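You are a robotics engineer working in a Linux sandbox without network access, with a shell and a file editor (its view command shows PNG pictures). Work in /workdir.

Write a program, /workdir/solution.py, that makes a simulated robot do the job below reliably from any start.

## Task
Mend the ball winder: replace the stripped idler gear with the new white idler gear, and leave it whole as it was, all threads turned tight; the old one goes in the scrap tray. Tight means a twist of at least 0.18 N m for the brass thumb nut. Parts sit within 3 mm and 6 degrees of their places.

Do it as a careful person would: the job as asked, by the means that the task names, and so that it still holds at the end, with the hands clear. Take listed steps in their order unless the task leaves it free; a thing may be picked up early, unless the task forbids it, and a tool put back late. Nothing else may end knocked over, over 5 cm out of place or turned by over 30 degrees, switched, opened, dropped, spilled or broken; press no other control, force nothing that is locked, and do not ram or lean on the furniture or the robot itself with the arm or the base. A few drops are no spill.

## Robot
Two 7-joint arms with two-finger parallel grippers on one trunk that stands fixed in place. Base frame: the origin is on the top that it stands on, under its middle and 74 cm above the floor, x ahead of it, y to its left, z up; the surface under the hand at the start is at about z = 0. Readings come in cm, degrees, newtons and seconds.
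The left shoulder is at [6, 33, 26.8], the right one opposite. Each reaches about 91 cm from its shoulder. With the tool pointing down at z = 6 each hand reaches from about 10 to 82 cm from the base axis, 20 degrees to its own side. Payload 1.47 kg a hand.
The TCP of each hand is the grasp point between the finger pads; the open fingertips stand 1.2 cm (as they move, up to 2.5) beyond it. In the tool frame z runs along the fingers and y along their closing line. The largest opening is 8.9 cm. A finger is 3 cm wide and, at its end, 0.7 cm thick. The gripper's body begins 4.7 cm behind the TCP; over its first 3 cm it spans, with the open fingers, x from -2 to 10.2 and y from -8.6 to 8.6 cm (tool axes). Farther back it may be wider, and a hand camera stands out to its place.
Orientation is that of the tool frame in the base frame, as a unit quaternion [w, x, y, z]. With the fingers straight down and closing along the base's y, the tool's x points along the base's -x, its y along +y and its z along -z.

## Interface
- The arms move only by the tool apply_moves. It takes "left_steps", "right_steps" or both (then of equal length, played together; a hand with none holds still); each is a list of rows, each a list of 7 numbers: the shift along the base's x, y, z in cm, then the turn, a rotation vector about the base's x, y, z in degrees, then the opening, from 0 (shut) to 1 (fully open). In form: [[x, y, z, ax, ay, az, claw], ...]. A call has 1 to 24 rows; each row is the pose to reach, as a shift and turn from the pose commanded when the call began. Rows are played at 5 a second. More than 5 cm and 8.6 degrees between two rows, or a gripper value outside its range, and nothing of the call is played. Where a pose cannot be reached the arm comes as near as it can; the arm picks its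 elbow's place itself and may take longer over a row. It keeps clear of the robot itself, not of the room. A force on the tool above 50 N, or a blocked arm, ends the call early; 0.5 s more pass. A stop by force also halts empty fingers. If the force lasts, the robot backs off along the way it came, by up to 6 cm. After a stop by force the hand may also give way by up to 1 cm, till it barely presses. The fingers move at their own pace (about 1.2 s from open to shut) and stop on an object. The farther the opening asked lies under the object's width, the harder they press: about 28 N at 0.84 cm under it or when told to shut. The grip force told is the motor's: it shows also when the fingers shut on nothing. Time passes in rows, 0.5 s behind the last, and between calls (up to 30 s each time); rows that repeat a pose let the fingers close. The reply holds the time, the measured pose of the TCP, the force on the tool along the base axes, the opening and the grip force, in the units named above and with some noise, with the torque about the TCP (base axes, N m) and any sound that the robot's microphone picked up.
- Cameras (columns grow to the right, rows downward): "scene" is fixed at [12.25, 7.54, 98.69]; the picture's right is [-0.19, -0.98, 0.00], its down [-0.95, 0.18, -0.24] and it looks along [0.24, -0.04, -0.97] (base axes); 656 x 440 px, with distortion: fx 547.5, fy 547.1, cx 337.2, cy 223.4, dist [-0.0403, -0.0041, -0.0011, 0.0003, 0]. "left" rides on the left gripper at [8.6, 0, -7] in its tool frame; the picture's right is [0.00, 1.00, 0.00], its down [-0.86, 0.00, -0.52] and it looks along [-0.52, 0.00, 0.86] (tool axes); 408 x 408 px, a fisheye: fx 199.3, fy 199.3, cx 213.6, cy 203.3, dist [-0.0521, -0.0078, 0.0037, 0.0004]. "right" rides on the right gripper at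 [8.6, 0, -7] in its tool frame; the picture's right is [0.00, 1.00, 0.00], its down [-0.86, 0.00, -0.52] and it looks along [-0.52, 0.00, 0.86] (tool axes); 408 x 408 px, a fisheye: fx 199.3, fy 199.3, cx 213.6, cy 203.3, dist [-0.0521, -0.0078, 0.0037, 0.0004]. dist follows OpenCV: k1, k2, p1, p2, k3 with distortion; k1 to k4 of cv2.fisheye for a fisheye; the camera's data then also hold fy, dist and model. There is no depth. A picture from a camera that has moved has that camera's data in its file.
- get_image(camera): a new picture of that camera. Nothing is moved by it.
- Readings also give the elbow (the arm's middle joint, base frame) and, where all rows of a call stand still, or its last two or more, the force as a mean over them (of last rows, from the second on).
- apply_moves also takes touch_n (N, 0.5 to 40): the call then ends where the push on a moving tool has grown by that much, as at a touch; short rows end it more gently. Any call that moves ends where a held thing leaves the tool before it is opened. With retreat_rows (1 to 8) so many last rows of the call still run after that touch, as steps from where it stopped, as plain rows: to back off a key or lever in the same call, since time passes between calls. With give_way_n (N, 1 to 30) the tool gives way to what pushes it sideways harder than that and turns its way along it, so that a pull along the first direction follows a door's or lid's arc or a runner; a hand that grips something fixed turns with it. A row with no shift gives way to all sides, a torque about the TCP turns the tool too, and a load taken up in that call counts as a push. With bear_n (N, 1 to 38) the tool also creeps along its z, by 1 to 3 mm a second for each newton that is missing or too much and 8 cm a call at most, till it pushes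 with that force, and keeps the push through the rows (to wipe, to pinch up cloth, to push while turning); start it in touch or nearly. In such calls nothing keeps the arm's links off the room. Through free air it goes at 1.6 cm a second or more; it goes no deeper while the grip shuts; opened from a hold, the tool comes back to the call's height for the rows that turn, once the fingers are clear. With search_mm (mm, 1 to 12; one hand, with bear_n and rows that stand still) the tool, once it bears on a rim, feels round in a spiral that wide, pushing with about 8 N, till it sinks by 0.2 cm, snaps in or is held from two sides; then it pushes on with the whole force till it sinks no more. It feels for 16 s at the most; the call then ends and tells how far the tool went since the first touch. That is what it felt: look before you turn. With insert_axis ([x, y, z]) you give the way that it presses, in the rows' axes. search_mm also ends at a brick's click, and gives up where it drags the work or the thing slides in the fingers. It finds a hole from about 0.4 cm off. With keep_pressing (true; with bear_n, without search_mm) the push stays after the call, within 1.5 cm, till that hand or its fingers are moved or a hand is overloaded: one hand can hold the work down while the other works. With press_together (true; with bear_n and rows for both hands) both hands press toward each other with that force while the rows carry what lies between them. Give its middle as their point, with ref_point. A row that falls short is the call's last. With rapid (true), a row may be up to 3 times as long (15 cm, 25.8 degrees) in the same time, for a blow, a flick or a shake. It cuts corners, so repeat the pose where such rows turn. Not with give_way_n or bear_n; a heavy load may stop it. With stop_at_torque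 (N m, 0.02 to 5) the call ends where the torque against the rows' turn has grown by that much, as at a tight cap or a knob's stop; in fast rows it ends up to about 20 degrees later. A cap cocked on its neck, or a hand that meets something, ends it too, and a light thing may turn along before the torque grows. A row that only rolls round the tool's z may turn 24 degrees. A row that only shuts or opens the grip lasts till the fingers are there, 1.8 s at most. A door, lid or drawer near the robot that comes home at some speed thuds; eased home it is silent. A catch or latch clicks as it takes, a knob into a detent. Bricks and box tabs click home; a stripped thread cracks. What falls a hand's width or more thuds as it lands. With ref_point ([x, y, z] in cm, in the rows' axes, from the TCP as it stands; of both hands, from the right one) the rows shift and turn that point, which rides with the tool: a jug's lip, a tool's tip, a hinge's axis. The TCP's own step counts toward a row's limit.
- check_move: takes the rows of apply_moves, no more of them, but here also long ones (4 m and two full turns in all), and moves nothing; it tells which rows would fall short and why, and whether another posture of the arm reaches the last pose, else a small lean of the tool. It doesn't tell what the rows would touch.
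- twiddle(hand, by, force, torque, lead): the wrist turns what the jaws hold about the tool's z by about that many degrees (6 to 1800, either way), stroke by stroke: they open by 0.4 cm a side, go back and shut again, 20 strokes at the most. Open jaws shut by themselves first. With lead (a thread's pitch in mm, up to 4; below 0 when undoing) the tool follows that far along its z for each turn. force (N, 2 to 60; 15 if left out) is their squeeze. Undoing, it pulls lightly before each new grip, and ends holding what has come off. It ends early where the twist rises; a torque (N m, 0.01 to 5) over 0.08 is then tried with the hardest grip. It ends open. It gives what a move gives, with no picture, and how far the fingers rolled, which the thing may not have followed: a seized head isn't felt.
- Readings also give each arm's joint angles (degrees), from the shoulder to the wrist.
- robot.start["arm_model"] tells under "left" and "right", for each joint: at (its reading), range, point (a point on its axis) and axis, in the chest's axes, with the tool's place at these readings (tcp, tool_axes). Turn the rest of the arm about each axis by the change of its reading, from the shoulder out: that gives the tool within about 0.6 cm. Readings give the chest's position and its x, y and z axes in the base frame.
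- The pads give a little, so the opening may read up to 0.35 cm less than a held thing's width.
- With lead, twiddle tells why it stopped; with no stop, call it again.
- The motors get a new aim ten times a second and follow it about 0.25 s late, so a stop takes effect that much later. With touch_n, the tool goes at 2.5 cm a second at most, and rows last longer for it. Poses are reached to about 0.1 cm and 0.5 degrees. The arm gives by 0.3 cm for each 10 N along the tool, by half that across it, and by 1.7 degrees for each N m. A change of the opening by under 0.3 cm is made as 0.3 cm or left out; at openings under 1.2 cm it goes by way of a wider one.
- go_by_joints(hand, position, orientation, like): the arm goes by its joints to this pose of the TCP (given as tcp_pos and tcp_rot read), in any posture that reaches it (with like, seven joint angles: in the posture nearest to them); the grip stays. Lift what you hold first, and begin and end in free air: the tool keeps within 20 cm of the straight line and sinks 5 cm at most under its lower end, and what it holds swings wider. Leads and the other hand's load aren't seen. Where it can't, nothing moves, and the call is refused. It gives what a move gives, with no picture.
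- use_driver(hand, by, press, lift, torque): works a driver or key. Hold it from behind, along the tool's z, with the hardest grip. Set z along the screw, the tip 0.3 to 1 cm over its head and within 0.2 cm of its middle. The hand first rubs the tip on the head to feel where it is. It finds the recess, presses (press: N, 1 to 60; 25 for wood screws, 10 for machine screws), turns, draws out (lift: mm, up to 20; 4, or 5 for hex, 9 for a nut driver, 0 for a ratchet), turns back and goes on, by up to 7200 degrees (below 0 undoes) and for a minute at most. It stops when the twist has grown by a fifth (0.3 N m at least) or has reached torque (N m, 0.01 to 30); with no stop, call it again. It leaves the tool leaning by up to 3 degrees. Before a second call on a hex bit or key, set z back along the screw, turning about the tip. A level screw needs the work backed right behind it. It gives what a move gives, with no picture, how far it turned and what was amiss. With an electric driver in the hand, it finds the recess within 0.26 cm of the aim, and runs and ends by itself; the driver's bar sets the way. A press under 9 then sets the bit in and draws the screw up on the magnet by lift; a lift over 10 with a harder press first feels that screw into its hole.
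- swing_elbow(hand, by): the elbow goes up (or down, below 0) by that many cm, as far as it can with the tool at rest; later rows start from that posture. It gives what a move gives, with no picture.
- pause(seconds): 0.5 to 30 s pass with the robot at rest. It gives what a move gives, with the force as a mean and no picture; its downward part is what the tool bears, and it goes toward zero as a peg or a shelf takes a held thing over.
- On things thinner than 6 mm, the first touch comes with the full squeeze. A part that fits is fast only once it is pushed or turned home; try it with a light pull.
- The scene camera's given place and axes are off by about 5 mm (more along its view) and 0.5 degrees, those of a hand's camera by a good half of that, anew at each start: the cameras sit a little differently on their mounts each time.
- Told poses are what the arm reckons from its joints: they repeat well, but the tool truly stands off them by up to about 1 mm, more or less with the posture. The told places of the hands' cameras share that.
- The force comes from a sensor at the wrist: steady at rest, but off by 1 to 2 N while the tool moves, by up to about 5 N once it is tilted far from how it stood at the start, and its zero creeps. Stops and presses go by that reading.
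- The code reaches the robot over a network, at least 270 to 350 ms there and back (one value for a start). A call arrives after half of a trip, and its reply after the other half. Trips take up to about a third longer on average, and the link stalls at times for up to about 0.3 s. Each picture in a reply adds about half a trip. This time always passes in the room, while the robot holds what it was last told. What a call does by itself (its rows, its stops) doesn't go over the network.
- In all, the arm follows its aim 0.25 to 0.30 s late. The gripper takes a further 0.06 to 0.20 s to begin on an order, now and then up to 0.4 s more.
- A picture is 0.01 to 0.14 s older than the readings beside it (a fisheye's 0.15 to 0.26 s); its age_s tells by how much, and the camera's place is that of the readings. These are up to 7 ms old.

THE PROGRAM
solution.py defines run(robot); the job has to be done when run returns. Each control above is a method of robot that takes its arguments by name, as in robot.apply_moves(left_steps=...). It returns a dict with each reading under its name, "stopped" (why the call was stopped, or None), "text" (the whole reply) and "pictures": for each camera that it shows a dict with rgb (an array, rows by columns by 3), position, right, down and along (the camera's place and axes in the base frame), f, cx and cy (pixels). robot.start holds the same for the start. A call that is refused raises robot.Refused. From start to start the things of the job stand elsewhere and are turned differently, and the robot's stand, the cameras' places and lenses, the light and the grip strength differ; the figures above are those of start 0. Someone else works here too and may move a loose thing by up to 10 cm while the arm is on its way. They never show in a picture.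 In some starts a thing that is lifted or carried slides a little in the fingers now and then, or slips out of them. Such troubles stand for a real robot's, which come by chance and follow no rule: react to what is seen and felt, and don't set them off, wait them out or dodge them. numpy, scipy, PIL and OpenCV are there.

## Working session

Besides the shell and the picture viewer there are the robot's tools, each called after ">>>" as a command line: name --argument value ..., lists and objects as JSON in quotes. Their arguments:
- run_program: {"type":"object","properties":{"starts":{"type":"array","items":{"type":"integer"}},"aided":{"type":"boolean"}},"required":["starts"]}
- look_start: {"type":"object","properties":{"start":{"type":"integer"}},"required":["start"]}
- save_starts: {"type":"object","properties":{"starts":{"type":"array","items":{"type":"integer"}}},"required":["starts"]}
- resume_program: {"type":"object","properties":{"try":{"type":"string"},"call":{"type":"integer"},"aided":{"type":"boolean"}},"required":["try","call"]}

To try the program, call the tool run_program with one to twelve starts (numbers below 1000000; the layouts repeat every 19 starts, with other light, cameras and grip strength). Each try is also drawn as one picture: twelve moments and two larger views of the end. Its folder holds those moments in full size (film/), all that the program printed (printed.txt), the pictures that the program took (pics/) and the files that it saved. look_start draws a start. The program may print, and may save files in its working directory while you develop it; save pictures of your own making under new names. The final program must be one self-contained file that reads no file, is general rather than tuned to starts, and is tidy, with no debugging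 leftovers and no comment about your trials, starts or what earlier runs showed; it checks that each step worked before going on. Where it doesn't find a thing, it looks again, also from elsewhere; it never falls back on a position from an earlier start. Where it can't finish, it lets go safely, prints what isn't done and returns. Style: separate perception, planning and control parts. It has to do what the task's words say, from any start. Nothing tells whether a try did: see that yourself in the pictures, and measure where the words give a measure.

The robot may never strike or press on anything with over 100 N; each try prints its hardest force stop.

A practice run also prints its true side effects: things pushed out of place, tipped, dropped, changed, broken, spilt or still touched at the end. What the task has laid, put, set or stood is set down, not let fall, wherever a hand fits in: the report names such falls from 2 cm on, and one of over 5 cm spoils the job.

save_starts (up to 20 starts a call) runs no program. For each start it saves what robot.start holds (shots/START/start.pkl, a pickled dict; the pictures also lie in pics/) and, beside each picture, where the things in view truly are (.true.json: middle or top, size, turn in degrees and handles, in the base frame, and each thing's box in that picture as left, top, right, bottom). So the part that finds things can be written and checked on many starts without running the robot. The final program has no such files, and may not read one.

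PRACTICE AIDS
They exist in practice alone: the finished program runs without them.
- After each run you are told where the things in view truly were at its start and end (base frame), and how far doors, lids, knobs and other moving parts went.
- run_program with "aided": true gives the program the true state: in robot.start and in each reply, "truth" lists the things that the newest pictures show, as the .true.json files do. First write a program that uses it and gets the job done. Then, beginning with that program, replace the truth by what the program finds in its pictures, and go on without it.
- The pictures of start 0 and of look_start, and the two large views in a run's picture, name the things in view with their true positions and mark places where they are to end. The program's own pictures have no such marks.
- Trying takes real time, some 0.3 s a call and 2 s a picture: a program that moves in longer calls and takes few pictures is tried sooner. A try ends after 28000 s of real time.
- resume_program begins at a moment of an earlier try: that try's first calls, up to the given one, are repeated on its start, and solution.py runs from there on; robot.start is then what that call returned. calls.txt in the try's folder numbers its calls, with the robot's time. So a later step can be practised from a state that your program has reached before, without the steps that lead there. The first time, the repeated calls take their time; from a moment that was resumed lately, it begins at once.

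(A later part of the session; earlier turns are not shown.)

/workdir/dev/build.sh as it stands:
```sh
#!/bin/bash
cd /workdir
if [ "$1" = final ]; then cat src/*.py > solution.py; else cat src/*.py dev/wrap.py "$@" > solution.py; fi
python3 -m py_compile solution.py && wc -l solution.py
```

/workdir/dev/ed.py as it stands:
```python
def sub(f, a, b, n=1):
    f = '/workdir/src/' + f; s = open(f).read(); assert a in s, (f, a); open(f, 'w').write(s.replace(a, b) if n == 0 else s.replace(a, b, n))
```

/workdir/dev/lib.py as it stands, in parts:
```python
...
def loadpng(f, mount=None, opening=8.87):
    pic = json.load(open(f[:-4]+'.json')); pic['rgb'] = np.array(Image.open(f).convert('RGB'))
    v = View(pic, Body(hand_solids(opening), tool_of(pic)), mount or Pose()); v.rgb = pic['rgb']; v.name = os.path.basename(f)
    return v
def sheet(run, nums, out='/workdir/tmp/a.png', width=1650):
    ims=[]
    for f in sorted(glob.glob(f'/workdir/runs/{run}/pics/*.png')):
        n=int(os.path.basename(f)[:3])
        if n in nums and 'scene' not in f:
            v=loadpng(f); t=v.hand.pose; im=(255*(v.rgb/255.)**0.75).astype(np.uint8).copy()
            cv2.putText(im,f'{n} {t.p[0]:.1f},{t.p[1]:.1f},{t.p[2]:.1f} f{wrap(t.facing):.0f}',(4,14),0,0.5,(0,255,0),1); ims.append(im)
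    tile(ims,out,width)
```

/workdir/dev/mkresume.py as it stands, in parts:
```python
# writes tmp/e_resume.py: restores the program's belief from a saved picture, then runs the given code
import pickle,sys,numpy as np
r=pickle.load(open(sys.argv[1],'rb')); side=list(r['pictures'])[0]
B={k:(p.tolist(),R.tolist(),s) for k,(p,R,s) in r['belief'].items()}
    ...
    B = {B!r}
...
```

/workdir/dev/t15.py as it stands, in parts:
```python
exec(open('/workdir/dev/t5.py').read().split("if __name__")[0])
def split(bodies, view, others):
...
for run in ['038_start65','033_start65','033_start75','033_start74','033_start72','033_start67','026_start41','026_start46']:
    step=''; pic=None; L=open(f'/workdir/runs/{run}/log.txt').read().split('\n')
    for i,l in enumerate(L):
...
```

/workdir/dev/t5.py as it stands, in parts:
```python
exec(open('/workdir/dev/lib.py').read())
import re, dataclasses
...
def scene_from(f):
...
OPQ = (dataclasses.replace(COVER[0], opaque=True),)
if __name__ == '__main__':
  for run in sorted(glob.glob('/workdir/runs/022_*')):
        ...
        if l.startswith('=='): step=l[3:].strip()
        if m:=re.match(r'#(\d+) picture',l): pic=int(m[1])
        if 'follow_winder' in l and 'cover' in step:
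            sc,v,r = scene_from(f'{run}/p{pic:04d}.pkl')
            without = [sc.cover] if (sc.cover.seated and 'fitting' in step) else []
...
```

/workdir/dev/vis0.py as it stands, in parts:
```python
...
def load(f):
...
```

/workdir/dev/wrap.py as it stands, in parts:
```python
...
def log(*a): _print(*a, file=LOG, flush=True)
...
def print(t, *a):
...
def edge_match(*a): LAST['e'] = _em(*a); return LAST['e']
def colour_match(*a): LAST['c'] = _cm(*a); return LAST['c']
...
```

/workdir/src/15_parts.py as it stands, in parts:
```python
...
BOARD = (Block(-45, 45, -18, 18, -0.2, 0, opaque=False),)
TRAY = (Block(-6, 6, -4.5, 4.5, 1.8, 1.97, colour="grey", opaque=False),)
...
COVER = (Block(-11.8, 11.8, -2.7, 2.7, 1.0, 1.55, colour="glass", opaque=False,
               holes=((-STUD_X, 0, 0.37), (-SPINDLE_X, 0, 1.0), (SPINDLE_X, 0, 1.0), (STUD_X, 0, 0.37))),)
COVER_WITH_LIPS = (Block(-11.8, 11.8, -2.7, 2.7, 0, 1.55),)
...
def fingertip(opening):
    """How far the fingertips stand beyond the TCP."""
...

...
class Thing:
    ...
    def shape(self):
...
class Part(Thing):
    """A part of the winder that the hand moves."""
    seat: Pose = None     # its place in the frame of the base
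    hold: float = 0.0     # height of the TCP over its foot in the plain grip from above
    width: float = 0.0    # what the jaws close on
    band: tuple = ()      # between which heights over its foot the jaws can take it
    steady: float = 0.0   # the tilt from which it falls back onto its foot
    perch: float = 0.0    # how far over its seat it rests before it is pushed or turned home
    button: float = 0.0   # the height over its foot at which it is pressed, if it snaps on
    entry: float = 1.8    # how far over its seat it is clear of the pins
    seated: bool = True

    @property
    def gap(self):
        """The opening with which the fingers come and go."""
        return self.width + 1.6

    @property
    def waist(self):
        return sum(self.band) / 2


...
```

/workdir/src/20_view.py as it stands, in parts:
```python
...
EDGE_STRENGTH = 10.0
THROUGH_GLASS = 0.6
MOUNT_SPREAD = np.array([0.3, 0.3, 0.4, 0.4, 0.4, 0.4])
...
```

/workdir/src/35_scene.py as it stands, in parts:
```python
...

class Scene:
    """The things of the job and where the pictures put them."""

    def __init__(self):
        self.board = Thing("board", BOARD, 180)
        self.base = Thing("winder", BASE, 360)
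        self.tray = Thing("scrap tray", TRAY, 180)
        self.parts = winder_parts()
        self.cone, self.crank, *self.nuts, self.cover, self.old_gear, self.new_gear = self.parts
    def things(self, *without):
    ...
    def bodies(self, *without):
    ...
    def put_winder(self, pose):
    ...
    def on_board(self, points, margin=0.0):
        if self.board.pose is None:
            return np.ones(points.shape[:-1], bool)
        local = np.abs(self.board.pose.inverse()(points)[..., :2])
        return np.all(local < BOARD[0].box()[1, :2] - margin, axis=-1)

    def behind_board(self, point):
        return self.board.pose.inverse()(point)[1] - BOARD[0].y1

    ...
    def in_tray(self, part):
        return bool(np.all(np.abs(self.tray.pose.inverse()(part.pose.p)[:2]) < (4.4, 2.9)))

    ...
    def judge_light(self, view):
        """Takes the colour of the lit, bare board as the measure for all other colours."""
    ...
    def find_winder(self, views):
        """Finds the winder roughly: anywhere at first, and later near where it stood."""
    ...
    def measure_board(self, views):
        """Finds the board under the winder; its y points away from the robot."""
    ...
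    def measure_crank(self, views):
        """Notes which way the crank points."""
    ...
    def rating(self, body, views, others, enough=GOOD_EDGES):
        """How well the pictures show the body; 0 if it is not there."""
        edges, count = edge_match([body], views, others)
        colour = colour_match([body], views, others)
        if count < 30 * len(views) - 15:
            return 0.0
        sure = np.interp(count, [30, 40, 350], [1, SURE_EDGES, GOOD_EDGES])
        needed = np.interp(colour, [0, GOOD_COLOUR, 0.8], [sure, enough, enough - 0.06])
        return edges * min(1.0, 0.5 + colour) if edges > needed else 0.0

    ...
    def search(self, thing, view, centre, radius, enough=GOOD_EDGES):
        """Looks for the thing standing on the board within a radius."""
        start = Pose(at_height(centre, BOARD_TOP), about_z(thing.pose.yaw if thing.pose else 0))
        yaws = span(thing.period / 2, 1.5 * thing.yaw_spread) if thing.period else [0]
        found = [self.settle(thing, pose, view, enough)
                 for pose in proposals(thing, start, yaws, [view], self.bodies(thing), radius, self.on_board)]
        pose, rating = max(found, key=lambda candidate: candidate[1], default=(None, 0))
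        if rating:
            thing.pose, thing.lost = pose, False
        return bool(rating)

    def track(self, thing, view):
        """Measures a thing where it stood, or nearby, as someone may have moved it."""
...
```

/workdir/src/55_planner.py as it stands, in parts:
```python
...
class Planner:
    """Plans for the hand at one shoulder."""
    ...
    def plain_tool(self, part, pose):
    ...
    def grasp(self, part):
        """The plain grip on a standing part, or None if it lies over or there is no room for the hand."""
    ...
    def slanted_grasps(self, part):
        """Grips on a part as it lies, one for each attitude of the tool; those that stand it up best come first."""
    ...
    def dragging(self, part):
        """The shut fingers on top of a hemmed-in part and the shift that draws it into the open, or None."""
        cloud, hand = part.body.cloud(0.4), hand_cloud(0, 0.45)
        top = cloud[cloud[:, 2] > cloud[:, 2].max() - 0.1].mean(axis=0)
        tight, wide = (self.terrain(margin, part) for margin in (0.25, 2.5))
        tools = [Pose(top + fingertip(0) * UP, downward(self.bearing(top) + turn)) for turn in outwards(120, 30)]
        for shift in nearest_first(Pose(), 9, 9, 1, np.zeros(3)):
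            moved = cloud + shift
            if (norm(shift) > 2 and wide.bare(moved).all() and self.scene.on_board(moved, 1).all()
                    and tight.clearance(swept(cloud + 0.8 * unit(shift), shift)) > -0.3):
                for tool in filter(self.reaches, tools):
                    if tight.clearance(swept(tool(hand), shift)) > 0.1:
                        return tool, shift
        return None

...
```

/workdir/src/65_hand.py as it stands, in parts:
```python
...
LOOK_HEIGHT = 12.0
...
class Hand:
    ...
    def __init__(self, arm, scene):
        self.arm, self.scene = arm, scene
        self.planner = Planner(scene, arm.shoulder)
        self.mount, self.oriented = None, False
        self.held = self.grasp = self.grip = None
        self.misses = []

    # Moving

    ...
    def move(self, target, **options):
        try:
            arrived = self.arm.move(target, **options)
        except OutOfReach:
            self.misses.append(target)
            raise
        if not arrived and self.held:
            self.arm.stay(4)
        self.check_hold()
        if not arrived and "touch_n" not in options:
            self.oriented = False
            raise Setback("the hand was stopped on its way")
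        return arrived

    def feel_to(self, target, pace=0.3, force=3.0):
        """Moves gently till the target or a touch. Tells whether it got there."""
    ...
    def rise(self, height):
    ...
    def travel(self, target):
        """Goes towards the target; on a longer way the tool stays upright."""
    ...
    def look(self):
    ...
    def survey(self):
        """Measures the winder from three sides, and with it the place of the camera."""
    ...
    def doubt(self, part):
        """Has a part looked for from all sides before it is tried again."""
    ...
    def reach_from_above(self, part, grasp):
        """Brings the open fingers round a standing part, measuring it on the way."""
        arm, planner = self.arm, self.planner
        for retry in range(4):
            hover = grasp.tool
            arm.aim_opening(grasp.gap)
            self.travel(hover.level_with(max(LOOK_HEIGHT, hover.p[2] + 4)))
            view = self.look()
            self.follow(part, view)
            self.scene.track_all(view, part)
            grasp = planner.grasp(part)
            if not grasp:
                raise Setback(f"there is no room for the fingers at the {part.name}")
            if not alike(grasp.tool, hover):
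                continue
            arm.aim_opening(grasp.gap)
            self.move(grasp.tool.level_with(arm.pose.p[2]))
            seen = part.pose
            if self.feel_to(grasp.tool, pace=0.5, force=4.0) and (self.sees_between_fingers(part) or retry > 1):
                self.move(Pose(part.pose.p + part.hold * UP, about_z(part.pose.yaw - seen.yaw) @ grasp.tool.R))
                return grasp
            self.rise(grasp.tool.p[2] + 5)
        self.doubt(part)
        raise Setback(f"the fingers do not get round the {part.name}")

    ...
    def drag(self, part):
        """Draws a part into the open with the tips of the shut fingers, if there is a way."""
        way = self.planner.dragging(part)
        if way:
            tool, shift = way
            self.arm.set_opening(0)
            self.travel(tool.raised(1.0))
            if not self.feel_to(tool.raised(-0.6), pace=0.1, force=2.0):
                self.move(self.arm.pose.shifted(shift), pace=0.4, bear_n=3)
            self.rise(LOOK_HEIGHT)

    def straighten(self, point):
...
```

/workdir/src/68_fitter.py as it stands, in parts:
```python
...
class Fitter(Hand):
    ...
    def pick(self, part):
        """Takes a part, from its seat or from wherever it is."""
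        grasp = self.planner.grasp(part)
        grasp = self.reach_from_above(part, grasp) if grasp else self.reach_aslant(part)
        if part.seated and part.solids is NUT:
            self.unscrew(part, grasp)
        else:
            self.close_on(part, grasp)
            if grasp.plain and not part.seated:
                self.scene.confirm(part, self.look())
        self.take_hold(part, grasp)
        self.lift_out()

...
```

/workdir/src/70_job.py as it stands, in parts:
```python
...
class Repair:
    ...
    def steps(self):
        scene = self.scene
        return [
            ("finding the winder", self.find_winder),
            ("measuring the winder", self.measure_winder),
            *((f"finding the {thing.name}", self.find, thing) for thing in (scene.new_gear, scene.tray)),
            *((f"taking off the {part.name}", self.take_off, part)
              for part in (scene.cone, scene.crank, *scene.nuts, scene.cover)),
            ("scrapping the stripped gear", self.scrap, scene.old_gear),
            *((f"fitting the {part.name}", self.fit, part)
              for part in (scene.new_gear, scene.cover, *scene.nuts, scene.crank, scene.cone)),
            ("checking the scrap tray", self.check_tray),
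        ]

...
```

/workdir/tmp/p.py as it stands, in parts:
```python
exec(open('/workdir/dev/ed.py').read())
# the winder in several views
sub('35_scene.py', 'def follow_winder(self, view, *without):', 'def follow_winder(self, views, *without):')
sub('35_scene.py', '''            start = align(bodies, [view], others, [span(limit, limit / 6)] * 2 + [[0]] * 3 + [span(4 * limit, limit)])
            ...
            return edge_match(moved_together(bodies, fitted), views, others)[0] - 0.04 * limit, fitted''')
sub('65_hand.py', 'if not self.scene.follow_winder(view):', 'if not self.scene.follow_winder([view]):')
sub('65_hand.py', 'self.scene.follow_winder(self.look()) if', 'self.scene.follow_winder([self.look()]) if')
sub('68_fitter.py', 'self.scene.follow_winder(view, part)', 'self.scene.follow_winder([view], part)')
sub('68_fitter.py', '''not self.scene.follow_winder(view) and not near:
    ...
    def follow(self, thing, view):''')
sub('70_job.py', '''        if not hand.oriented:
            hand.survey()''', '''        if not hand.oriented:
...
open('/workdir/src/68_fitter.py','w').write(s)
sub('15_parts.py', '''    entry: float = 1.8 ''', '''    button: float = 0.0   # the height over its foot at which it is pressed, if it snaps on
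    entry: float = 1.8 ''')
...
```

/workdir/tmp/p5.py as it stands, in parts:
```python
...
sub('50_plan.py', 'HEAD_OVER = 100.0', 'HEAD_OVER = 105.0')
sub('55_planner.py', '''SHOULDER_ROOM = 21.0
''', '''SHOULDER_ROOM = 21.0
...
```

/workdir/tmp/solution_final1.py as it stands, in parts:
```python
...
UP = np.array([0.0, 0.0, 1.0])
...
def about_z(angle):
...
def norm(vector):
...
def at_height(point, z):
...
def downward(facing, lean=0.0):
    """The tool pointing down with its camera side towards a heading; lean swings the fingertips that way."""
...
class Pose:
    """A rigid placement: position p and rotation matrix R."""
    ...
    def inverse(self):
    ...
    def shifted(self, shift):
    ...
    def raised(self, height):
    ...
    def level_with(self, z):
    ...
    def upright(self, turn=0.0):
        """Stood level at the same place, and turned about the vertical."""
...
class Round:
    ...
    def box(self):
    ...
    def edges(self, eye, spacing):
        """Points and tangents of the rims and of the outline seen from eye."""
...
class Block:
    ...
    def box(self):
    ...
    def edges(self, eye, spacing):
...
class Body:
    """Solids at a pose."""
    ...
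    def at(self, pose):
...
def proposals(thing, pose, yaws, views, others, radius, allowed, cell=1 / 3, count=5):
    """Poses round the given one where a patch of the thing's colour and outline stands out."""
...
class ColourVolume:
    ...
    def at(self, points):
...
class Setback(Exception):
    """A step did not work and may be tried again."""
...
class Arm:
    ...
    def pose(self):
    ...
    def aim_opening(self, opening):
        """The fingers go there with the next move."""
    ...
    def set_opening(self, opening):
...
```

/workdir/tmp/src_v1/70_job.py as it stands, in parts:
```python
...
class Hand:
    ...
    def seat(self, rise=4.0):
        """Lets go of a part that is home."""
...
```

View /workdir/tmp/a.png

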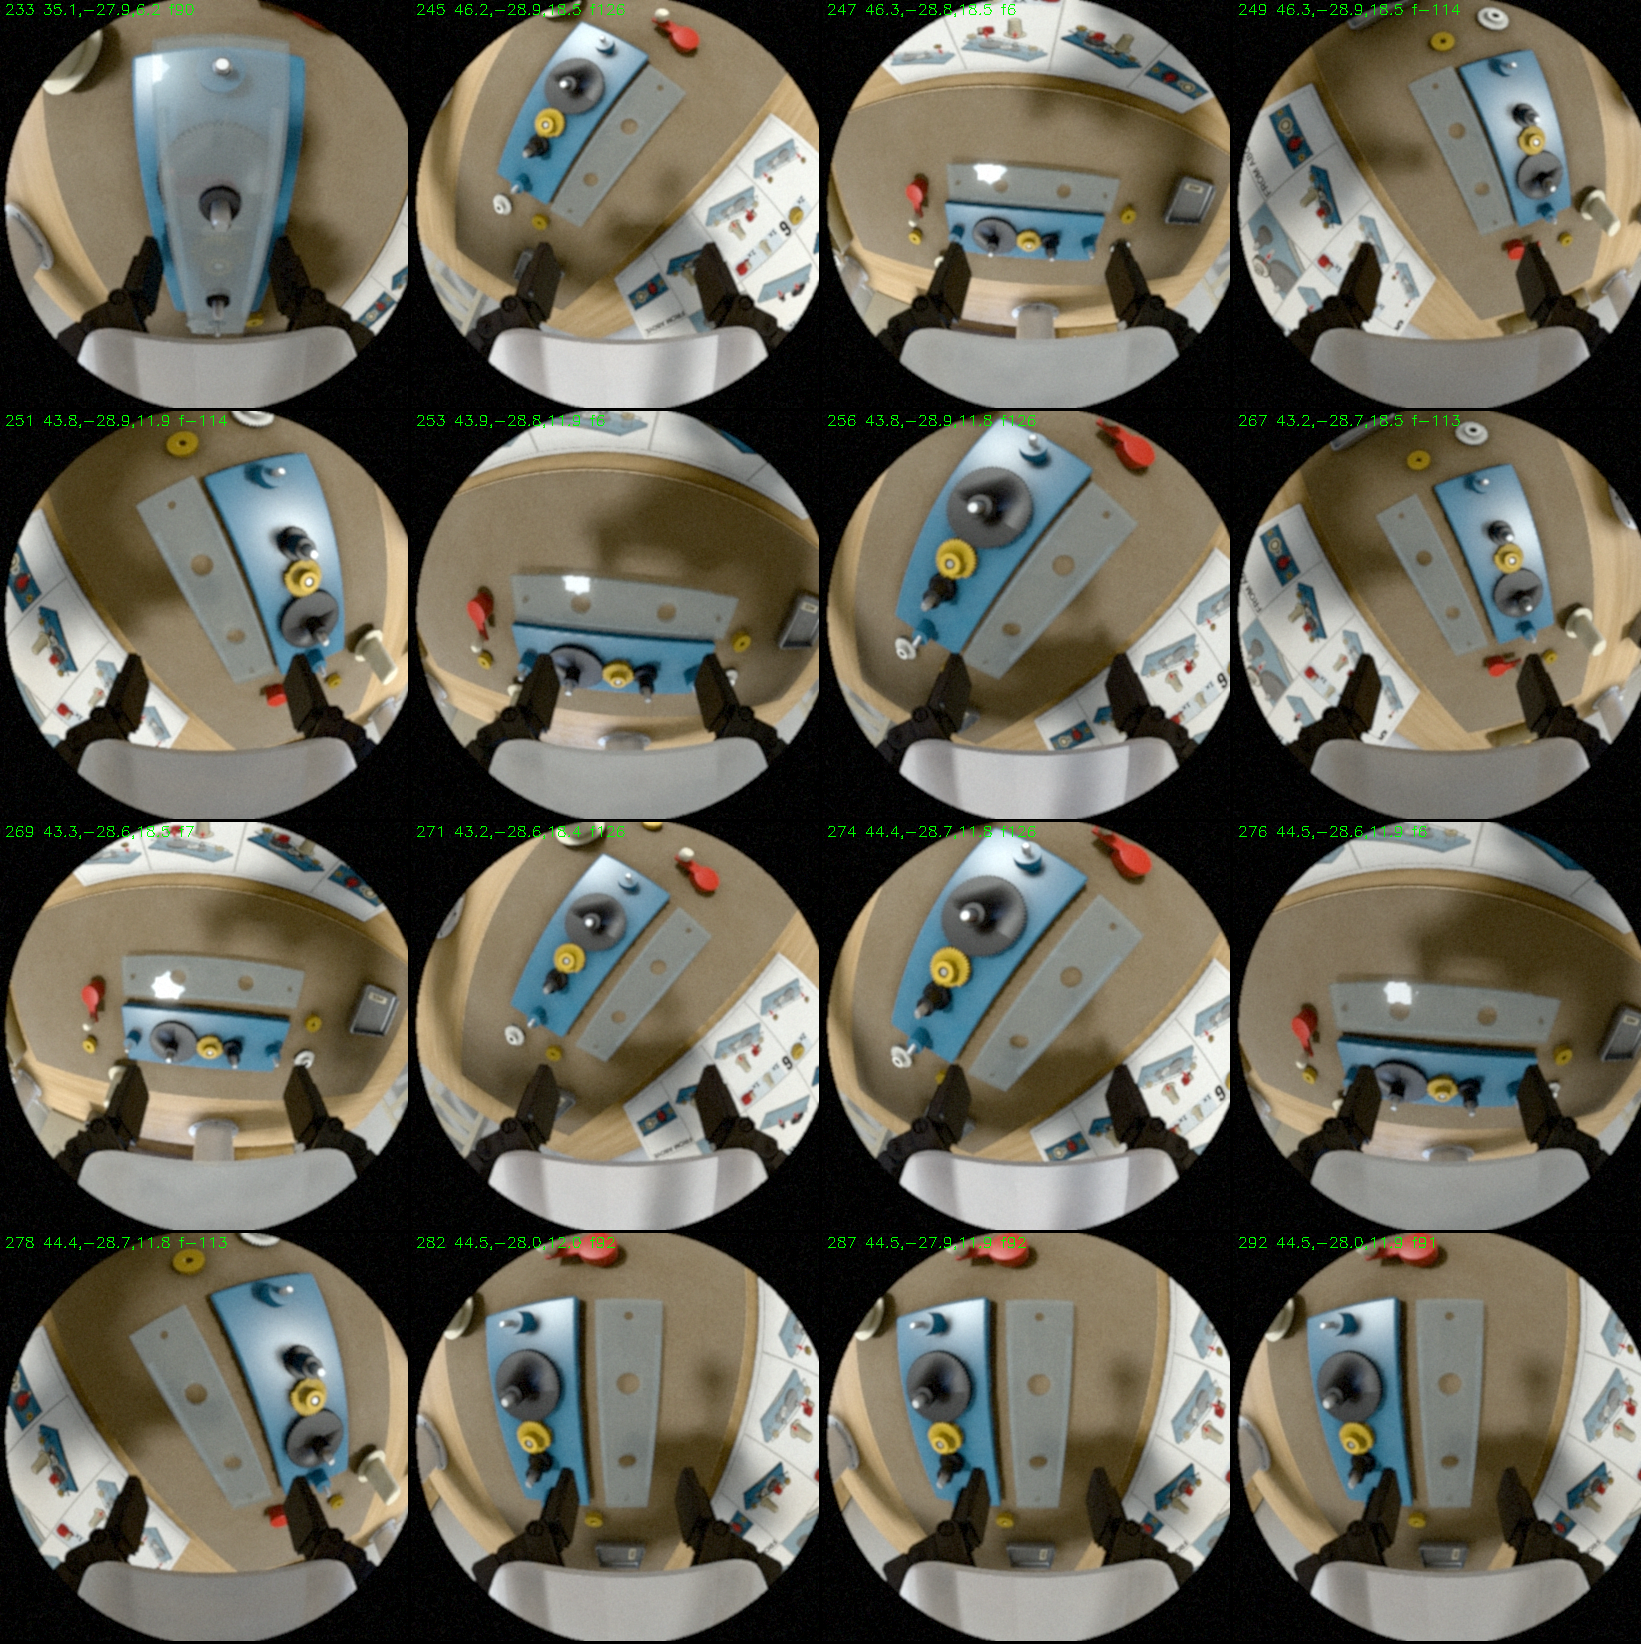

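```bash
cd /workdir; cat > dev/mkbelief.py <<'E'
# belief pkl from a run without the wrapper: survey from its first pictures, loose things from given poses
exec(open('/workdir/dev/lib.py').read())
def belief(run, side, nums, loose, out, lost=(), base=None):
    R=f'/workdir/runs/{run}/pics/'
    sc=Scene(); wide=[loadpng(R+f'000_{s}.png') for s in ('right','left')]
    sc.find_winder(wide); V=[loadpng(R+f'{n:03d}_{side}.png') for n in nums]
    print(sc.survey(V), sc.base.pose.p); sc.measure_board(wide); [sc.judge_light(v) for v in V+wide]; sc.measure_crank(V); m=V[0].mount
    if base: sc.put_winder(Pose([*base[:2],.9], about_z(base[2])))
    for t in (sc.tray,*sc.parts):
        if t.name in loose:
            x,y,yaw=loose[t.name]; t.pose=Pose([x,y,.9],about_z(yaw))
            if t is not sc.tray: t.seated=False
    B={t.name:(t.pose.p,t.pose.R,getattr(t,'seated',None)) for t in (sc.board,*sc.things())}
    pickle.dump(dict(pictures={side:None},belief=B,lost=list(lost),mount=(m.p,m.R),seat=sc.crank.seat.R),open(out,'wb'))
    return sc,m
E
python3 - <<'E'
exec(open('/workdir/dev/mkbelief.py').read())
sc,m=belief('040_start88','right',(6,8,11),{'scrap tray':(44.5,-58,90),'white gear':(33.1,-45.5,0),'cover':(44.7,-28.1,92),'nut by the crank':(31.5,-7.8,0),'nut by the cone':(40.4,-43.9,0),'crank':(41.6,-11,0),'cone':(25.6,-14,0)},'/workdir/tmp/b88.pkl',base=(35.4,-27.9,90))
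print(sc.crank.seat.yaw)
pl=Planner(sc,np.array([6,-33,26.8])); g=pl.grasp(sc.cover); print(g and (g.tool.p,g.gap))
for x in (43.1,43.5,44,44.3,44.5,44.7,45):
    sc.cover.pose=Pose([x,-28.1,.9],about_z(92)); g=pl.grasp(sc.cover); d=pl.dragging(sc.cover); print(x,g and g.gap, len(list(itertools.islice(pl.slanted_grasps(sc.cover),5))), d and (d[0].p,d[1]))
E
python3 dev/mkresume.py tmp/b88.pkl 'self.attempt("x", lambda: 0); hand.pick(sc.cover)'; dev/build.sh tmp/e_resume.py
```

```text
True [ 35.37 -28.03   0.9 ]
-90.15365781828392
(array([ 44.7 , -28.1 ,   3.35]), 6.4)
43.1 None 0 (array([ 43.1 , -28.1 ,   4.95]), array([3., 0., 0.]))
43.5 None 0 (array([ 43.5 , -28.1 ,   4.95]), array([3., 0., 0.]))
44 None 0 (array([ 44.  , -28.1 ,   4.95]), array([ 2., -1.,  0.]))
44.3 None 0 (array([ 44.3 , -28.1 ,   4.95]), array([ 2., -1.,  0.]))
44.5 None 0 (array([ 44.5 , -28.1 ,   4.95]), array([ 2., -1.,  0.]))
44.7 6.4 5 (array([ 44.7 , -28.1 ,   4.95]), array([ 2., -1.,  0.]))
45 6.4 5 (array([ 45.  , -28.1 ,   4.95]), array([ 2., -1.,  0.]))
2356 solution.py
```

>>> resume_program --try "040_start88" --call 235

```text
start 88: the program crashed; ended at 488 s after 8 calls; force stops 0; side effects: none; picture: runs/042_start88/film.png
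truly, at the start (base frame, cm): drive gear middle [35.5, -23.8, 4.2], turned -90.0 degrees; cone pinion middle [35.5, -32.2, 4.2], turned -90.0 degrees; white idler gear middle [33.1, -45.5, 2.0], turned 71.0 degrees; gear cover middle [35.5, -28.0, 4.6], turned -90.0 degrees; brass thumb nut middle [35.5, -17.8, 6.2], turned -90.0 degrees; brass thumb nut middle [35.5, -38.2, 6.2], turned -90.0 degrees; winder crank middle [34.1, -23.8, 8.1], turned -90.0 degrees; winding cone middle [35.5, -32.2, 10.1], turned -90.0 degrees; stripped idler gear middle [35.5, -29.0, 3.7], turned -90.0 degrees; scrap tray top [44.5, -58.0, 1.3], turned -90.0 degrees; scrap tray middle [44.5, -58.0, 1.9], turned -90.0 degrees; ball winder base middle [35.5, -28.0, 4.0], turned -90.0 degrees; brown project board middle [38.5, -28.0, 0.5], turned -90.0 degrees; winder leaflet middle [68.1, -28.9, 13.3], turned -89.0 degrees
truly, at the end (base frame, cm): drive gear middle [35.4, -23.7, 4.2], turned -90.0 degrees; cone pinion middle [35.4, -32.1, 4.2], turned -90.0 degrees; white idler gear middle [33.1, -45.5, 2.0], turned 71.0 degrees; gear cover middle [44.7, -28.1, 1.7], turned -88.0 degrees; brass thumb nut middle [31.5, -7.8, 1.7], turned 51.0 degrees; brass thumb nut middle [40.4, -43.9, 1.7], turned 78.0 degrees; winder crank middle [40.2, -11.0, 3.3], turned -90.0 degrees; winding cone middle [25.6, -14.0, 5.3], turned -90.0 degrees; stripped idler gear middle [35.4, -28.9, 3.7], turned -90.0 degrees; scrap tray top [44.5, -58.0, 1.3], turned -90.0 degrees; brown project board middle [38.5, -28.0, 0.5], turned -90.0 degrees; ball winder base middle [35.4, -27.9, 4.0], turned -90.0 degrees; winder leaflet middle [68.1, -28.9, 13.3], turned -89.0 degrees; scrap tray middle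 [44.5, -58.0, 1.9], turned -90.0 degrees; yellow jumper middle [36.2, 33.6, 2.8], its own corners (two of the hem, then the upper outer ends) [[45.9, 32.3, 1.0], [27.7, 24.6, 0.8], [31.6, 32.0, 0.8], [35.7, 39.0, 0.9]], the middle of its top edge [37.7, 26.8, 0.6], 20% lying open; canvas basket middle [36.0, 33.4, 3.5], turned -90.0 degrees
Traceback (most recent call last):
  File "solution.py", line 2340, in run
    job.run(); print('time', PROXY.last['clock'], 'calls', PROXY.n)
    ~~~~~~~^^
  File "solution.py", line 2355, in resume_run
    self.attempt("x", lambda: 0); hand.pick(sc.cover)
                                  ~~~~~~~~~^^^^^^^^^^
  File "solution.py", line 1933, in pick
    grasp = self.reach_from_above(part, grasp) if grasp else self.reach_aslant(part)
            ~~~~~~~~~~~~~~~~~~~~~^^^^^^^^^^^^^
  File "solution.py", line 1775, in reach_from_above
    raise Setback(f"there is no room for the fingers at the {part.name}")
<run_path>.Setback: there is no room for the fingers at the cover
```

```bash
cd /workdir; cat > tmp/code.txt <<'E'
arm = hand.arm; c = sc.cover
    for dx in (0, 0.3):
        tool = hand.planner.plain_tool(c, Pose([44.5 + dx, -28.0, .9], about_z(92)))
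        arm.aim_opening(6.4); hand.travel(tool.level_with(12)); hand.move(tool.level_with(12)); log('TEST', dx, hand.feel_to(tool, pace=0.5, force=4.0)); hand.look(); hand.rise(10)
    for force, sh, pace in ((3, 3, .4), (6, -2, .4), (10, 3, .4), (6, -2, .15), (3, 3, .15)):
        arm.set_opening(8); hand.travel(Pose(at_height(c.pose.p, 12), downward(90))); sc.track(c, hand.look()); p0 = c.pose.p.copy()
        tool = Pose(c.pose.p + (1.55 + fingertip(0)) * UP, downward(90))
        arm.set_opening(0); hand.travel(tool.raised(1.0)); hand.feel_to(tool.raised(-0.6), pace=0.1, force=2.0)
        hand.move(arm.pose.shifted(np.array([sh, 0, 0])), pace=pace, bear_n=force); hand.rise(12); arm.set_opening(8)
        sc.track(c, hand.look()); log('TEST drag', force, sh, pace, c.pose.p - p0, c.pose.yaw)
E
python3 dev/mkresume.py tmp/b88.pkl "$(cat tmp/code.txt)"; dev/build.sh tmp/e_resume.py
```

```text
2365 solution.py
```

>>> resume_program --try "040_start88" --call 235

```text
start 88: the program ran to its end; ended at 594 s after 61 calls; force stops 0; side effects: none; picture: runs/043_start88/film.png
truly, at the start (base frame, cm): drive gear middle [35.5, -23.8, 4.2], turned -90.0 degrees; cone pinion middle [35.5, -32.2, 4.2], turned -90.0 degrees; white idler gear middle [33.1, -45.5, 2.0], turned 71.0 degrees; gear cover middle [35.5, -28.0, 4.6], turned -90.0 degrees; brass thumb nut middle [35.5, -17.8, 6.2], turned -90.0 degrees; brass thumb nut middle [35.5, -38.2, 6.2], turned -90.0 degrees; winder crank middle [34.1, -23.8, 8.1], turned -90.0 degrees; winding cone middle [35.5, -32.2, 10.1], turned -90.0 degrees; stripped idler gear middle [35.5, -29.0, 3.7], turned -90.0 degrees; scrap tray top [44.5, -58.0, 1.3], turned -90.0 degrees; scrap tray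 middle [44.5, -58.0, 1.9], turned -90.0 degrees; ball winder base middle [35.5, -28.0, 4.0], turned -90.0 degrees; brown project board middle [38.5, -28.0, 0.5], turned -90.0 degrees; winder leaflet middle [68.1, -28.9, 13.3], turned -89.0 degrees
truly, at the end (base frame, cm): drive gear middle [35.4, -23.7, 4.2], turned -90.0 degrees; cone pinion middle [35.4, -32.1, 4.2], turned -90.0 degrees; white idler gear middle [33.1, -45.5, 2.0], turned 71.0 degrees; gear cover middle [48.2, -28.0, 1.7], turned -89.0 degrees; brass thumb nut middle [31.5, -7.8, 1.7], turned 51.0 degrees; brass thumb nut middle [40.4, -43.9, 1.7], turned 78.0 degrees; winder crank middle [40.2, -11.0, 3.3], turned -90.0 degrees; winding cone middle [25.6, -14.0, 5.3], turned -90.0 degrees; stripped idler gear middle [35.4, -28.9, 3.7], turned -90.0 degrees; scrap tray top [44.5, -58.0, 1.3], turned -90.0 degrees; brown project board middle [38.5, -28.0, 0.5], turned -90.0 degrees; ball winder base middle [35.4, -27.9, 4.0], turned -90.0 degrees; winder leaflet middle [68.1, -28.9, 13.3], turned -89.0 degrees; scrap tray middle [44.5, -58.0, 1.9], turned -90.0 degrees; yellow jumper middle [36.2, 33.6, 2.8], its own corners (two of the hem, then the upper outer ends) [[45.9, 32.3, 1.0], [27.7, 24.6, 0.8], [31.6, 32.0, 0.8], [35.7, 39.0, 0.9]], the middle of its top edge [37.7, 26.8, 0.6], 20% lying open; canvas basket middle [36.0, 33.4, 3.5], turned -90.0 degrees
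time 593.0 calls 61
```

```bash
cd /workdir; grep -E "TEST|touch_n|bear_n" runs/043_start88/log.txt | cut -c1-330
```

```text
#4 r t=484 18 [-0.01  0.   -8.64 -0.    0.16  0.06  0.72] {'touch_n': 4.0} p=[ 44.51 -28.     3.82] f=91.9 tl=0.0 F=[ 0.4 -0.2  1. ] T=0.02 o=6.4 j7=-86 stopped in row 18 (right hand): the force on the tool changed by as much as was asked; the commanded pose now lies on the row's line, as far along as the tool got
TEST 0 False
#9 r t=493 18 [ 0.04 -0.03 -8.65  0.25 -0.24  0.06  0.72] {'touch_n': 4.0} p=[ 44.86 -27.98   3.32] f=91.9 tl=0.2 F=[ 0.2 -0.1  0.5] T=0.02 o=6.4 j7=-87 
TEST 0.3 True
#17 r t=506 20 [-0.05 -0.07 -1.98 -0.08  0.08 -0.16  0.  ] {'touch_n': 2.0} p=[ 44.62 -28.08   4.94] f=90.0 tl=0.1 F=[0.2 0.  0.6] T=0.01 o=0.0 j7=-84 stopped in row 16 (right hand): the force on the tool changed by as much as was asked; the commanded pose now lies on the row's line, as far along as the tool got
#18 r t=509 8 [3. 0. 0. 0. 0. 0. 0.] {'bear_n': 3} p=[ 47.58 -28.13   4.93] f=90.0 tl=0.1 F=[-2.2 -0.2  4.2] T=0.00 o=0.0 j7=-85 
TEST drag 3 3 0.4 [ 2.17 -0.04  0.  ] 88.98558562445449
#27 r t=525 20 [-0.02  0.06 -1.96 -0.08  0.08 -0.    0.  ] {'touch_n': 2.0} p=[ 46.84 -28.05   4.93] f=90.0 tl=0.2 F=[0.2 0.1 0.3] T=0.00 o=0.0 j7=-84 stopped in row 16 (right hand): the force on the tool changed by as much as was asked; the commanded pose now lies on the row's line, as far along as the tool got
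#28 r t=527 5 [-2.  0.  0.  0.  0.  0.  0.] {'bear_n': 6} p=[ 45.06 -28.     4.92] f=90.0 tl=0.3 F=[2.8 0.4 4.8] T=0.00 o=0.0 j7=-83 
TEST drag 6 -2 0.4 [-1.74  0.01  0.  ] 92.14009511857292
#37 r t=544 19 [-0.04 -0.04 -1.89 -0.08 -0.24 -0.08  0.  ] {'touch_n': 2.0} p=[ 45.14 -28.01   4.93] f=90.1 tl=0.1 F=[0.1 0.  0.6] T=0.00 o=0.0 j7=-84 stopped in row 15 (right hand): the force on the tool changed by as much as was asked; the commanded pose now lies on the row's line, as far along as the tool got
#38 r t=547 8 [3. 0. 0. 0. 0. 0. 0.] {'bear_n': 10} p=[ 48.2  -28.02   4.92] f=90.1 tl=0.2 F=[-1.1  0.7  8.4] T=-0.03 o=0.0 j7=-85 
TEST drag 10 3 0.4 [3.06 0.08 0.  ] 89.40427455858918
#47 r t=563 20 [-0.01  0.   -1.91  0.32 -0.    0.16  0.  ] {'touch_n': 2.0} p=[ 48.17 -28.01   4.92] f=89.8 tl=0.3 F=[0.1 0.  0.7] T=0.01 o=0.0 j7=-84 stopped in row 16 (right hand): the force on the tool changed by as much as was asked; the commanded pose now lies on the row's line, as far along as the tool got
#48 r t=567 14 [-2.  0.  0.  0.  0.  0.  0.] {'bear_n': 6} p=[ 46.51 -27.97   4.91] f=90.3 tl=0.6 F=[3.2 0.4 5.6] T=0.02 o=0.0 j7=-84 
TEST drag 6 -2 0.15 [-1.85 -0.    0.  ] 90.98390153457531
#57 r t=584 19 [ 0.02  0.02 -1.87  0.08 -0.41  0.16  0.  ] {'touch_n': 2.0} p=[ 46.3  -27.92   4.96] f=90.2 tl=0.2 F=[0.2 0.1 0.5] T=0.00 o=0.0 j7=-84 stopped in row 16 (right hand): the force on the tool changed by as much as was asked; the commanded pose now lies on the row's line, as far along as the tool got
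#58 r t=589 20 [3. 0. 0. 0. 0. 0. 0.] {'bear_n': 3} p=[ 49.25 -27.93   4.93] f=90.2 tl=0.2 F=[-1.4  0.1  3.3] T=-0.02 o=0.0 j7=-85 
TEST drag 3 3 0.15 [ 1.86 -0.    0.  ] 90.51356093258198
```

```bash
cd /workdir; python3 - <<'E'
exec(open('/workdir/dev/ed.py').read())
sub('35_scene.py','''    def behind_board(self, point):''','''    def room_for(self, thing, points):
        """Which points lie over the board where neither the winder nor the tray stands in the thing's way."""
        free = self.on_board(points)
        for other in self.things(thing, *self.parts):
            if not other.lost:
                free &= ~within(other.solids[0], other.pose, points)
        return free

    def behind_board(self, point):''')
sub('35_scene.py','''        local = np.abs(self.board.pose.inverse()(points)[..., :2])
        return np.all(local < BOARD[0].box()[1, :2] - margin, axis=-1)
''','''        return within(BOARD[0], self.board.pose, points, margin)
''')
sub('35_scene.py',"return bool(np.all(np.abs(self.tray.pose.inverse()(part.pose.p)[:2]) < (4.4, 2.9)))","return bool(within(TRAY[0], self.tray.pose, part.pose.p, 1.6))")
sub('35_scene.py','''class Scene:''','''def within(block, pose, points, margin=0.0):
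    """Which points lie over or under a block that is centred on a pose, by a margin inside its edges."""
    return np.all(np.abs(pose.inverse()(points)[..., :2]) < block.box()[1, :2] - margin, axis=-1)


class Scene:''')
sub('35_scene.py','''        found = [self.settle(thing, pose, view, enough)
                 for pose in proposals(thing, start, yaws, [view], self.bodies(thing), radius, self.on_board)]
''','''        allowed = functools.partial(self.room_for, thing)
        found = [self.settle(thing, pose, view, enough)
                 for pose in proposals(thing, start, yaws, [view], self.bodies(thing), radius, allowed)]
''')
sub('70_job.py',"for thing in (scene.new_gear, scene.tray)","for thing in (scene.tray, scene.new_gear)")
sub('15_parts.py',"    seated: bool = True\n","    seated: bool = True\n    fumbles: int = 0      # how often the fingers have failed to take it where it is\n")
sub('65_hand.py','''            self.oriented = False
        else:
            part.lost = True
''','''            self.oriented = False
        else:
            part.lost = True
            part.fumbles += 1
''')
sub('65_hand.py','''            self.rise(grasp.tool.p[2] + 5)
            part.lost = True
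            raise Setback(f"the fingers do not get round''','''            self.rise(grasp.tool.p[2] + 5)
            self.doubt(part)
            raise Setback(f"the fingers do not get round''')
sub('65_hand.py','''        way = self.planner.dragging(part)
        if way:
            tool, shift = way
            self.arm.set_opening(0)''','''        way = self.planner.dragging(part)
        if way:
            tool, shift = way
            self.misses, part.lost, part.fumbles = [], True, 0
            self.arm.set_opening(0)''')
sub('65_hand.py','''pace=0.4, bear_n=3)
            self.rise(LOOK_HEIGHT)
''','''pace=0.4, bear_n=7)
            self.rise(LOOK_HEIGHT)
            raise Setback(f"the {part.name} had to be drawn into the open")
''')
sub('65_hand.py','''        self.misses = []
        part.seated = False
''','''        self.misses, part.seated, part.fumbles = [], False, 0
''')
sub('68_fitter.py','''        grasp = self.planner.grasp(part)
''','''        if part.fumbles > 1:
            self.drag(part)
        grasp = self.planner.grasp(part)
''')
sub('55_planner.py',"for margin in (0.25, 2.5))\n        tools","for margin in (0.25, 3.0))\n        tools")
E
awk 'length>120' src/*.py
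python3 - <<'E'
exec(open('/workdir/dev/lib.py').read())
R='/workdir/runs/040_start98/pics/'
sc=Scene(); wide=[loadpng(R+f'000_{s}.png') for s in ('right','left')]
print(sc.find_winder(wide)); V=[loadpng(R+f'{n:03d}_right.png') for n in (6,8,11)]
print(sc.survey(V), sc.base.pose.p); sc.measure_board(wide); [sc.judge_light(v) for v in V+wide]; sc.measure_crank(V); m=V[0].mount
_s=Scene.settle
def settle(self,thing,pose,view,*a):
    r=_s(self,thing,pose,view,*a); b=thing.shape.at(r[0]); o=self.bodies(thing)
    print('   ',thing.name,r[0].p,'%.0f'%r[0].yaw,'e=%.2f/%d'%edge_match([b],[view],o),'c=%.2f'%colour_match([b],[view],o),'s=%.2f'%r[1]); return r
Scene.settle=settle
def L(n,o=8.87):
    v=loadpng(R+f'{n:03d}_right.png',m,o); sc.judge_light(v); print('pic',n); return v
for t,n in ((sc.tray,17),(sc.new_gear,14)):
    any(sc.search(t,v,sc.base.pose.p,50,enough=0.5) for v in wide); print(t.pose.p); print(sc.search(t,L(n),t.pose.p,22),t.pose.p)
E
ls dev shots | head -80 | tr '\n' ' '
```

```text
True
True [ 35.48 -22.93   0.9 ]
    scrap tray [ 40.27 -46.7    0.9 ] -4 e=0.70/168 c=0.88 s=0.70
    scrap tray [ 40.62 -46.07   0.9 ] -63 e=0.38/168 c=0.75 s=0.00
    scrap tray [ 39.54 -46.05   0.9 ] 40 e=0.38/168 c=0.74 s=0.00
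    scrap tray [ 44.21 -46.95   0.9 ] -4 e=0.38/168 c=0.67 s=0.00
    scrap tray [ 36.23 -46.43   0.9 ] -4 e=0.29/168 c=0.57 s=0.00
[ 40.27 -46.7    0.9 ]
pic 17
    scrap tray [ 40.8  -45.95   0.9 ] -4 e=0.75/168 c=0.96 s=0.75
    scrap tray [ 41.31 -46.14   0.9 ] 59 e=0.29/168 c=0.76 s=0.00
    scrap tray [ 41.15 -46.16   0.9 ] -70 e=0.34/168 c=0.76 s=0.00
    scrap tray [ 36.84 -45.69   0.9 ] -4 e=0.38/168 c=0.52 s=0.00
    scrap tray [ 44.81 -46.22   0.9 ] -4 e=0.40/168 c=0.72 s=0.00
True [ 40.8  -45.95   0.9 ]
    white gear [ 44.74 -29.64   0.9 ] 0 e=0.76/139 c=0.98 s=0.76
    white gear [34.52 -9.33  0.9 ] 0 e=0.88/51 c=0.68 s=0.88
    white gear [ 44.73 -29.66   0.9 ] 0 e=0.76/139 c=0.97 s=0.76
    white gear [36.24 -9.52  0.9 ] 0 e=1.30/32 c=0.92 s=1.30
    white gear [ 35.26 -43.33   0.9 ] 0 e=0.53/136 c=0.82 s=0.53
[36.24 -9.52  0.9 ]
pic 14
    white gear [ 45.28 -29.05   0.9 ] 0 e=0.83/137 c=0.98 s=0.83
    white gear [ 45.3  -28.55   0.9 ] 0 e=0.55/137 c=0.86 s=0.55
    white gear [ 34.76 -11.87   0.9 ] 0 e=0.59/14 c=1.00 s=0.00
    white gear [ 44.78 -28.92   0.9 ] 0 e=0.57/136 c=0.88 s=0.57
    white gear [ 46.24 -28.83   0.9 ] 0 e=0.50/136 c=0.75 s=0.00
True [ 45.28 -29.05   0.9 ]
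dev: base.py build.sh dims.py drops.py e1.py e10.py e2.py e3.py e4.py e5.py e6.py e7.py e8.py e9.py e_drop.py e_reach.py e_slip.py ed.py lib.py margins.py mkbelief.py mkresume.py neg.py seq.py sheet.py t1.py t10.py t11.py t12.py t13.py t14.py t15.py t2.py t3.py t4.py t5.py t6.py t7.py t8.py t9.py v1.py v2.py v3.py v4.py v5.py v6.py v7.py v8.py v9.py vis0.py wrap.py  shots: 0 1 10 11 12 13 14 15 16 17 18 2 3 4 5 6 7 8 9 
```

```bash
cd /workdir; cat > dev/t16.py <<'E'
exec(open('/workdir/dev/t5.py').read().split("if __name__")[0])
rows=[]
for run in sorted(glob.glob('/workdir/runs/039_*')+glob.glob('/workdir/runs/033_*')+glob.glob('/workdir/runs/028_*')):
    pic=None; L=open(f'{run}/log.txt').read().split('\n'); k=0
    for i,l in enumerate(L):
        if m:=re.match(r'#(\d+) picture',l): pic=int(m[1])
        if m:=re.match(r'\s+confirm cover -> True \[(.*?)\]',l):
            k+=1
            if k not in (1,2): continue
            sc,v,r = scene_from(f'{run}/p{pic:04d}.pkl'); sc.cover.pose=sc.cover.pose.upright().level_with(.9)
            p,_=sc.settle(sc.cover,sc.cover.pose,v); b=sc.cover.shape.at(p); o=sc.bodies(sc.cover); e=[]
            for g in (1,.72,.6):
                globals()['THROUGH_GLASS']=g; e.append(edge_match([b],[v],o)[0])
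            rows.append((run[-11:],pic,*e,colour_match([b],[v],o)))
S=np.array([r[2:] for r in rows]); print(np.percentile(S,[0,5,50],axis=0))
for r in sorted(rows,key=lambda r:r[2])[:6]: print(r[:2],np.array(r[2:]))
E
python3 dev/t16.py
```

```text
Traceback (most recent call last):
  File "/workdir/dev/t16.py", line 4, in <module>
    pic=None; L=open(f'{run}/log.txt').read().split('\n'); k=0
                ~~~~^^^^^^^^^^^^^^^^^^
FileNotFoundError: [Errno 2] No such file or directory: '/workdir/runs/028_start52/log.txt'
```

```bash
cd /workdir; sed -i "s#runs/028_\*#runs/026_*#" dev/t16.py; python3 dev/t16.py
```

```text
[[0.48 0.49 0.5  0.09]
 [0.68 0.74 0.77 0.43]
 [0.79 0.87 0.9  0.89]]
('039_start78', 216) [0.48 0.49 0.5  0.9 ]
('033_start65', 210) [0.6  0.66 0.68 0.97]
('026_start41', 208) [0.67 0.74 0.77 0.92]
('039_start76', 213) [0.68 0.74 0.77 0.78]
('026_start47', 217) [0.68 0.75 0.78 0.53]
('033_start71', 208) [0.69 0.75 0.79 0.89]
```

```bash
cd /workdir; python3 - <<'E'
exec(open('/workdir/dev/ed.py').read())
sub('35_scene.py','''        """How well the pictures show the body; 0 if it is not there."""
''','''        """How surely the pictures show the body; 0 if it is not there. What lies behind the cover does not count."""
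        others = [Body(COVER_WITH_LIPS, other.pose) if other.solids is COVER else other for other in others]
''')
sub('35_scene.py',"return edges * min(1.0, 0.5 + colour) if edges > needed else 0.0","return (edges - 0.4) * math.sqrt(count) * min(1.0, 0.5 + colour) if edges > needed else 0.0")
E
awk 'length>120' src/*.py
cat > dev/t17.py <<'E'
# initial finding of tray and gear on the first pictures of many runs
exec(open('/workdir/dev/lib.py').read())
import re
TR={}
for s in range(19):
    T=json.load(open(glob.glob(f'/workdir/shots/{s}/pics/*right.true.json')[0])); T=T if isinstance(T,list) else T.get('things',T)
    for f in glob.glob(f'/workdir/shots/{s}/pics/*.true.json'):
        T=json.load(open(f)); T=T if isinstance(T,list) else T['things']
        for t in T:
            if 'centre' in t: TR[s,t['name']]=np.array(t['centre'])
for run in sorted(sum((glob.glob(f'/workdir/runs/{a}_*') for a in sys.argv[1:]),[])):
    s=int(run.split('start')[1])%19; R=run+'/pics/'
    F=[f for f in sorted(glob.glob(R+'*.png')) if not os.path.basename(f).startswith('000')]
    sc=Scene(); wide=[loadpng(R+f'000_{x}.png') for x in ('right','left')]
    if not sc.find_winder(wide): print(run,'no winder'); continue
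    V=[loadpng(f) for f in F[:3]]
    if not sc.survey(V): print(run,'no survey'); continue
    sc.measure_board(wide); [sc.judge_light(v) for v in V+wide]; sc.measure_crank(V); out=[]
    for t,f,n in ((sc.tray,F[4],'scrap tray'),(sc.new_gear,F[3],'white idler gear')):
        any(sc.search(t,v,sc.base.pose.p,50,enough=0.5) for v in wide); e0=t.pose and norm((t.pose.p-TR[s,n])[:2])
        v=loadpng(f,V[0].mount if f.split('_')[-1]==F[0].split('_')[-1] else None); sc.judge_light(v); ok=sc.search(t,v,t.pose.p if t.pose else sc.base.pose.p,22)
        out.append(f'{t.name}: {e0 and round(e0,1)} {ok} {t.pose and round(norm((t.pose.p-TR[s,n])[:2]),1)}')
    print(run[-11:],*out,flush=True)
E
(python3 dev/t17.py 040 033 > tmp/o1.txt 2>&1 & python3 dev/t17.py 039 028 > tmp/o2.txt 2>&1; wait); cat tmp/o1.txt tmp/o2.txt
```

```text
033_start64 scrap tray: 0.2 True 0.1 white gear: 0.3 True 0.1
033_start65 scrap tray: 0.1 True 0.0 white gear: 0.2 True 0.0
033_start66 scrap tray: 0.4 True 0.2 white gear: 0.4 True 0.2
033_start67 scrap tray: 0.2 True 0.1 white gear: 0.1 True 0.1
033_start68 scrap tray: 0.4 True 0.2 white gear: 0.4 True 0.2
033_start69 scrap tray: 0.2 True 0.1 white gear: 0.0 True 0.1
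/workdir/runs/033_start70 no winder
033_start71 scrap tray: 0.3 True 0.1 white gear: 0.3 True 0.1
033_start72 scrap tray: 0.5 True 0.2 white gear: 0.3 True 0.2
033_start73 scrap tray: 0.3 True 0.1 white gear: 0.4 True 0.1
033_start74 scrap tray: 0.6 True 0.1 white gear: 0.3 True 0.1
033_start75 scrap tray: 0.5 True 0.2 white gear: 0.5 True 0.2
040_start88 scrap tray: 0.3 True 0.1 white gear: 0.2 True 0.1
040_start89 scrap tray: 0.1 True 0.2 white gear: 0.0 True 0.2
040_start90 scrap tray: 0.7 True 0.1 white gear: 0.4 True 0.1
040_start91 scrap tray: 0.1 True 0.1 white gear: 0.2 True 0.1
040_start92 scrap tray: 0.2 True 0.3 white gear: 0.3 True 0.2
040_start93 scrap tray: 0.1 True 0.0 white gear: 0.4 True 0.0
/workdir/runs/040_start94 no winder
040_start95 scrap tray: 0.2 True 0.1 white gear: 0.4 True 0.1
040_start96 scrap tray: 0.4 True 0.1 white gear: 0.5 True 0.1
040_start97 scrap tray: 1.1 True 0.2 white gear: 0.6 True 0.2
040_start98 scrap tray: 0.9 True 0.1 white gear: 0.8 True 0.1
040_start99 scrap tray: 0.3 True 0.1 white gear: 0.1 True 0.1
028_start52 scrap tray: 0.1 True 0.1 white gear: 0.1 True 0.1
028_start53 scrap tray: 0.5 True 0.1 white gear: 0.5 True 0.1
028_start54 scrap tray: 0.2 True 0.1 white gear: 0.3 True 0.0
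028_start55 scrap tray: 0.2 True 0.1 white gear: 0.1 True 0.1
028_start56 scrap tray: 0.1 True 0.0 white gear: 0.1 True 0.0
028_start57 scrap tray: 0.5 True 0.0 white gear: 0.3 True 0.1
028_start58 scrap tray: 0.3 True 0.2 white gear: 0.6 True 0.2
028_start59 scrap tray: 0.1 True 0.1 white gear: 0.1 True 0.1
028_start60 scrap tray: 0.5 True 0.1 white gear: 0.2 True 0.1
028_start61 scrap tray: 0.8 True 0.1 white gear: 0.5 True 0.1
028_start62 scrap tray: 0.3 True 0.2 white gear: 0.2 True 0.2
028_start63 scrap tray: 0.2 True 0.1 white gear: 0.1 True 0.1
039_start76 scrap tray: 0.3 True 0.2 white gear: 0.1 True 0.2
039_start77 scrap tray: 0.2 True 0.3 white gear: 0.1 True 0.2
039_start78 scrap tray: 0.2 True 0.1 white gear: 0.1 True 0.0
039_start79 scrap tray: 0.5 True 0.2 white gear: 0.6 True 0.2
039_start80 scrap tray: 0.6 True 0.1 white gear: 0.2 True 0.1
039_start81 scrap tray: 0.6 True 0.2 white gear: 0.7 True 0.1
039_start82 scrap tray: 0.6 True 0.1 white gear: 0.2 True 0.1
039_start83 scrap tray: 0.2 True 0.1 white gear: 0.1 True 0.1
039_start84 scrap tray: 0.4 True 0.1 white gear: 0.2 True 0.1
039_start85 scrap tray: 0.4 True 0.0 white gear: 0.4 True 0.1
039_start86 scrap tray: 0.2 True 0.1 white gear: 0.2 True 0.1
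039_start87 scrap tray: 0.5 True 0.1 white gear: 0.1 True 0.1
```

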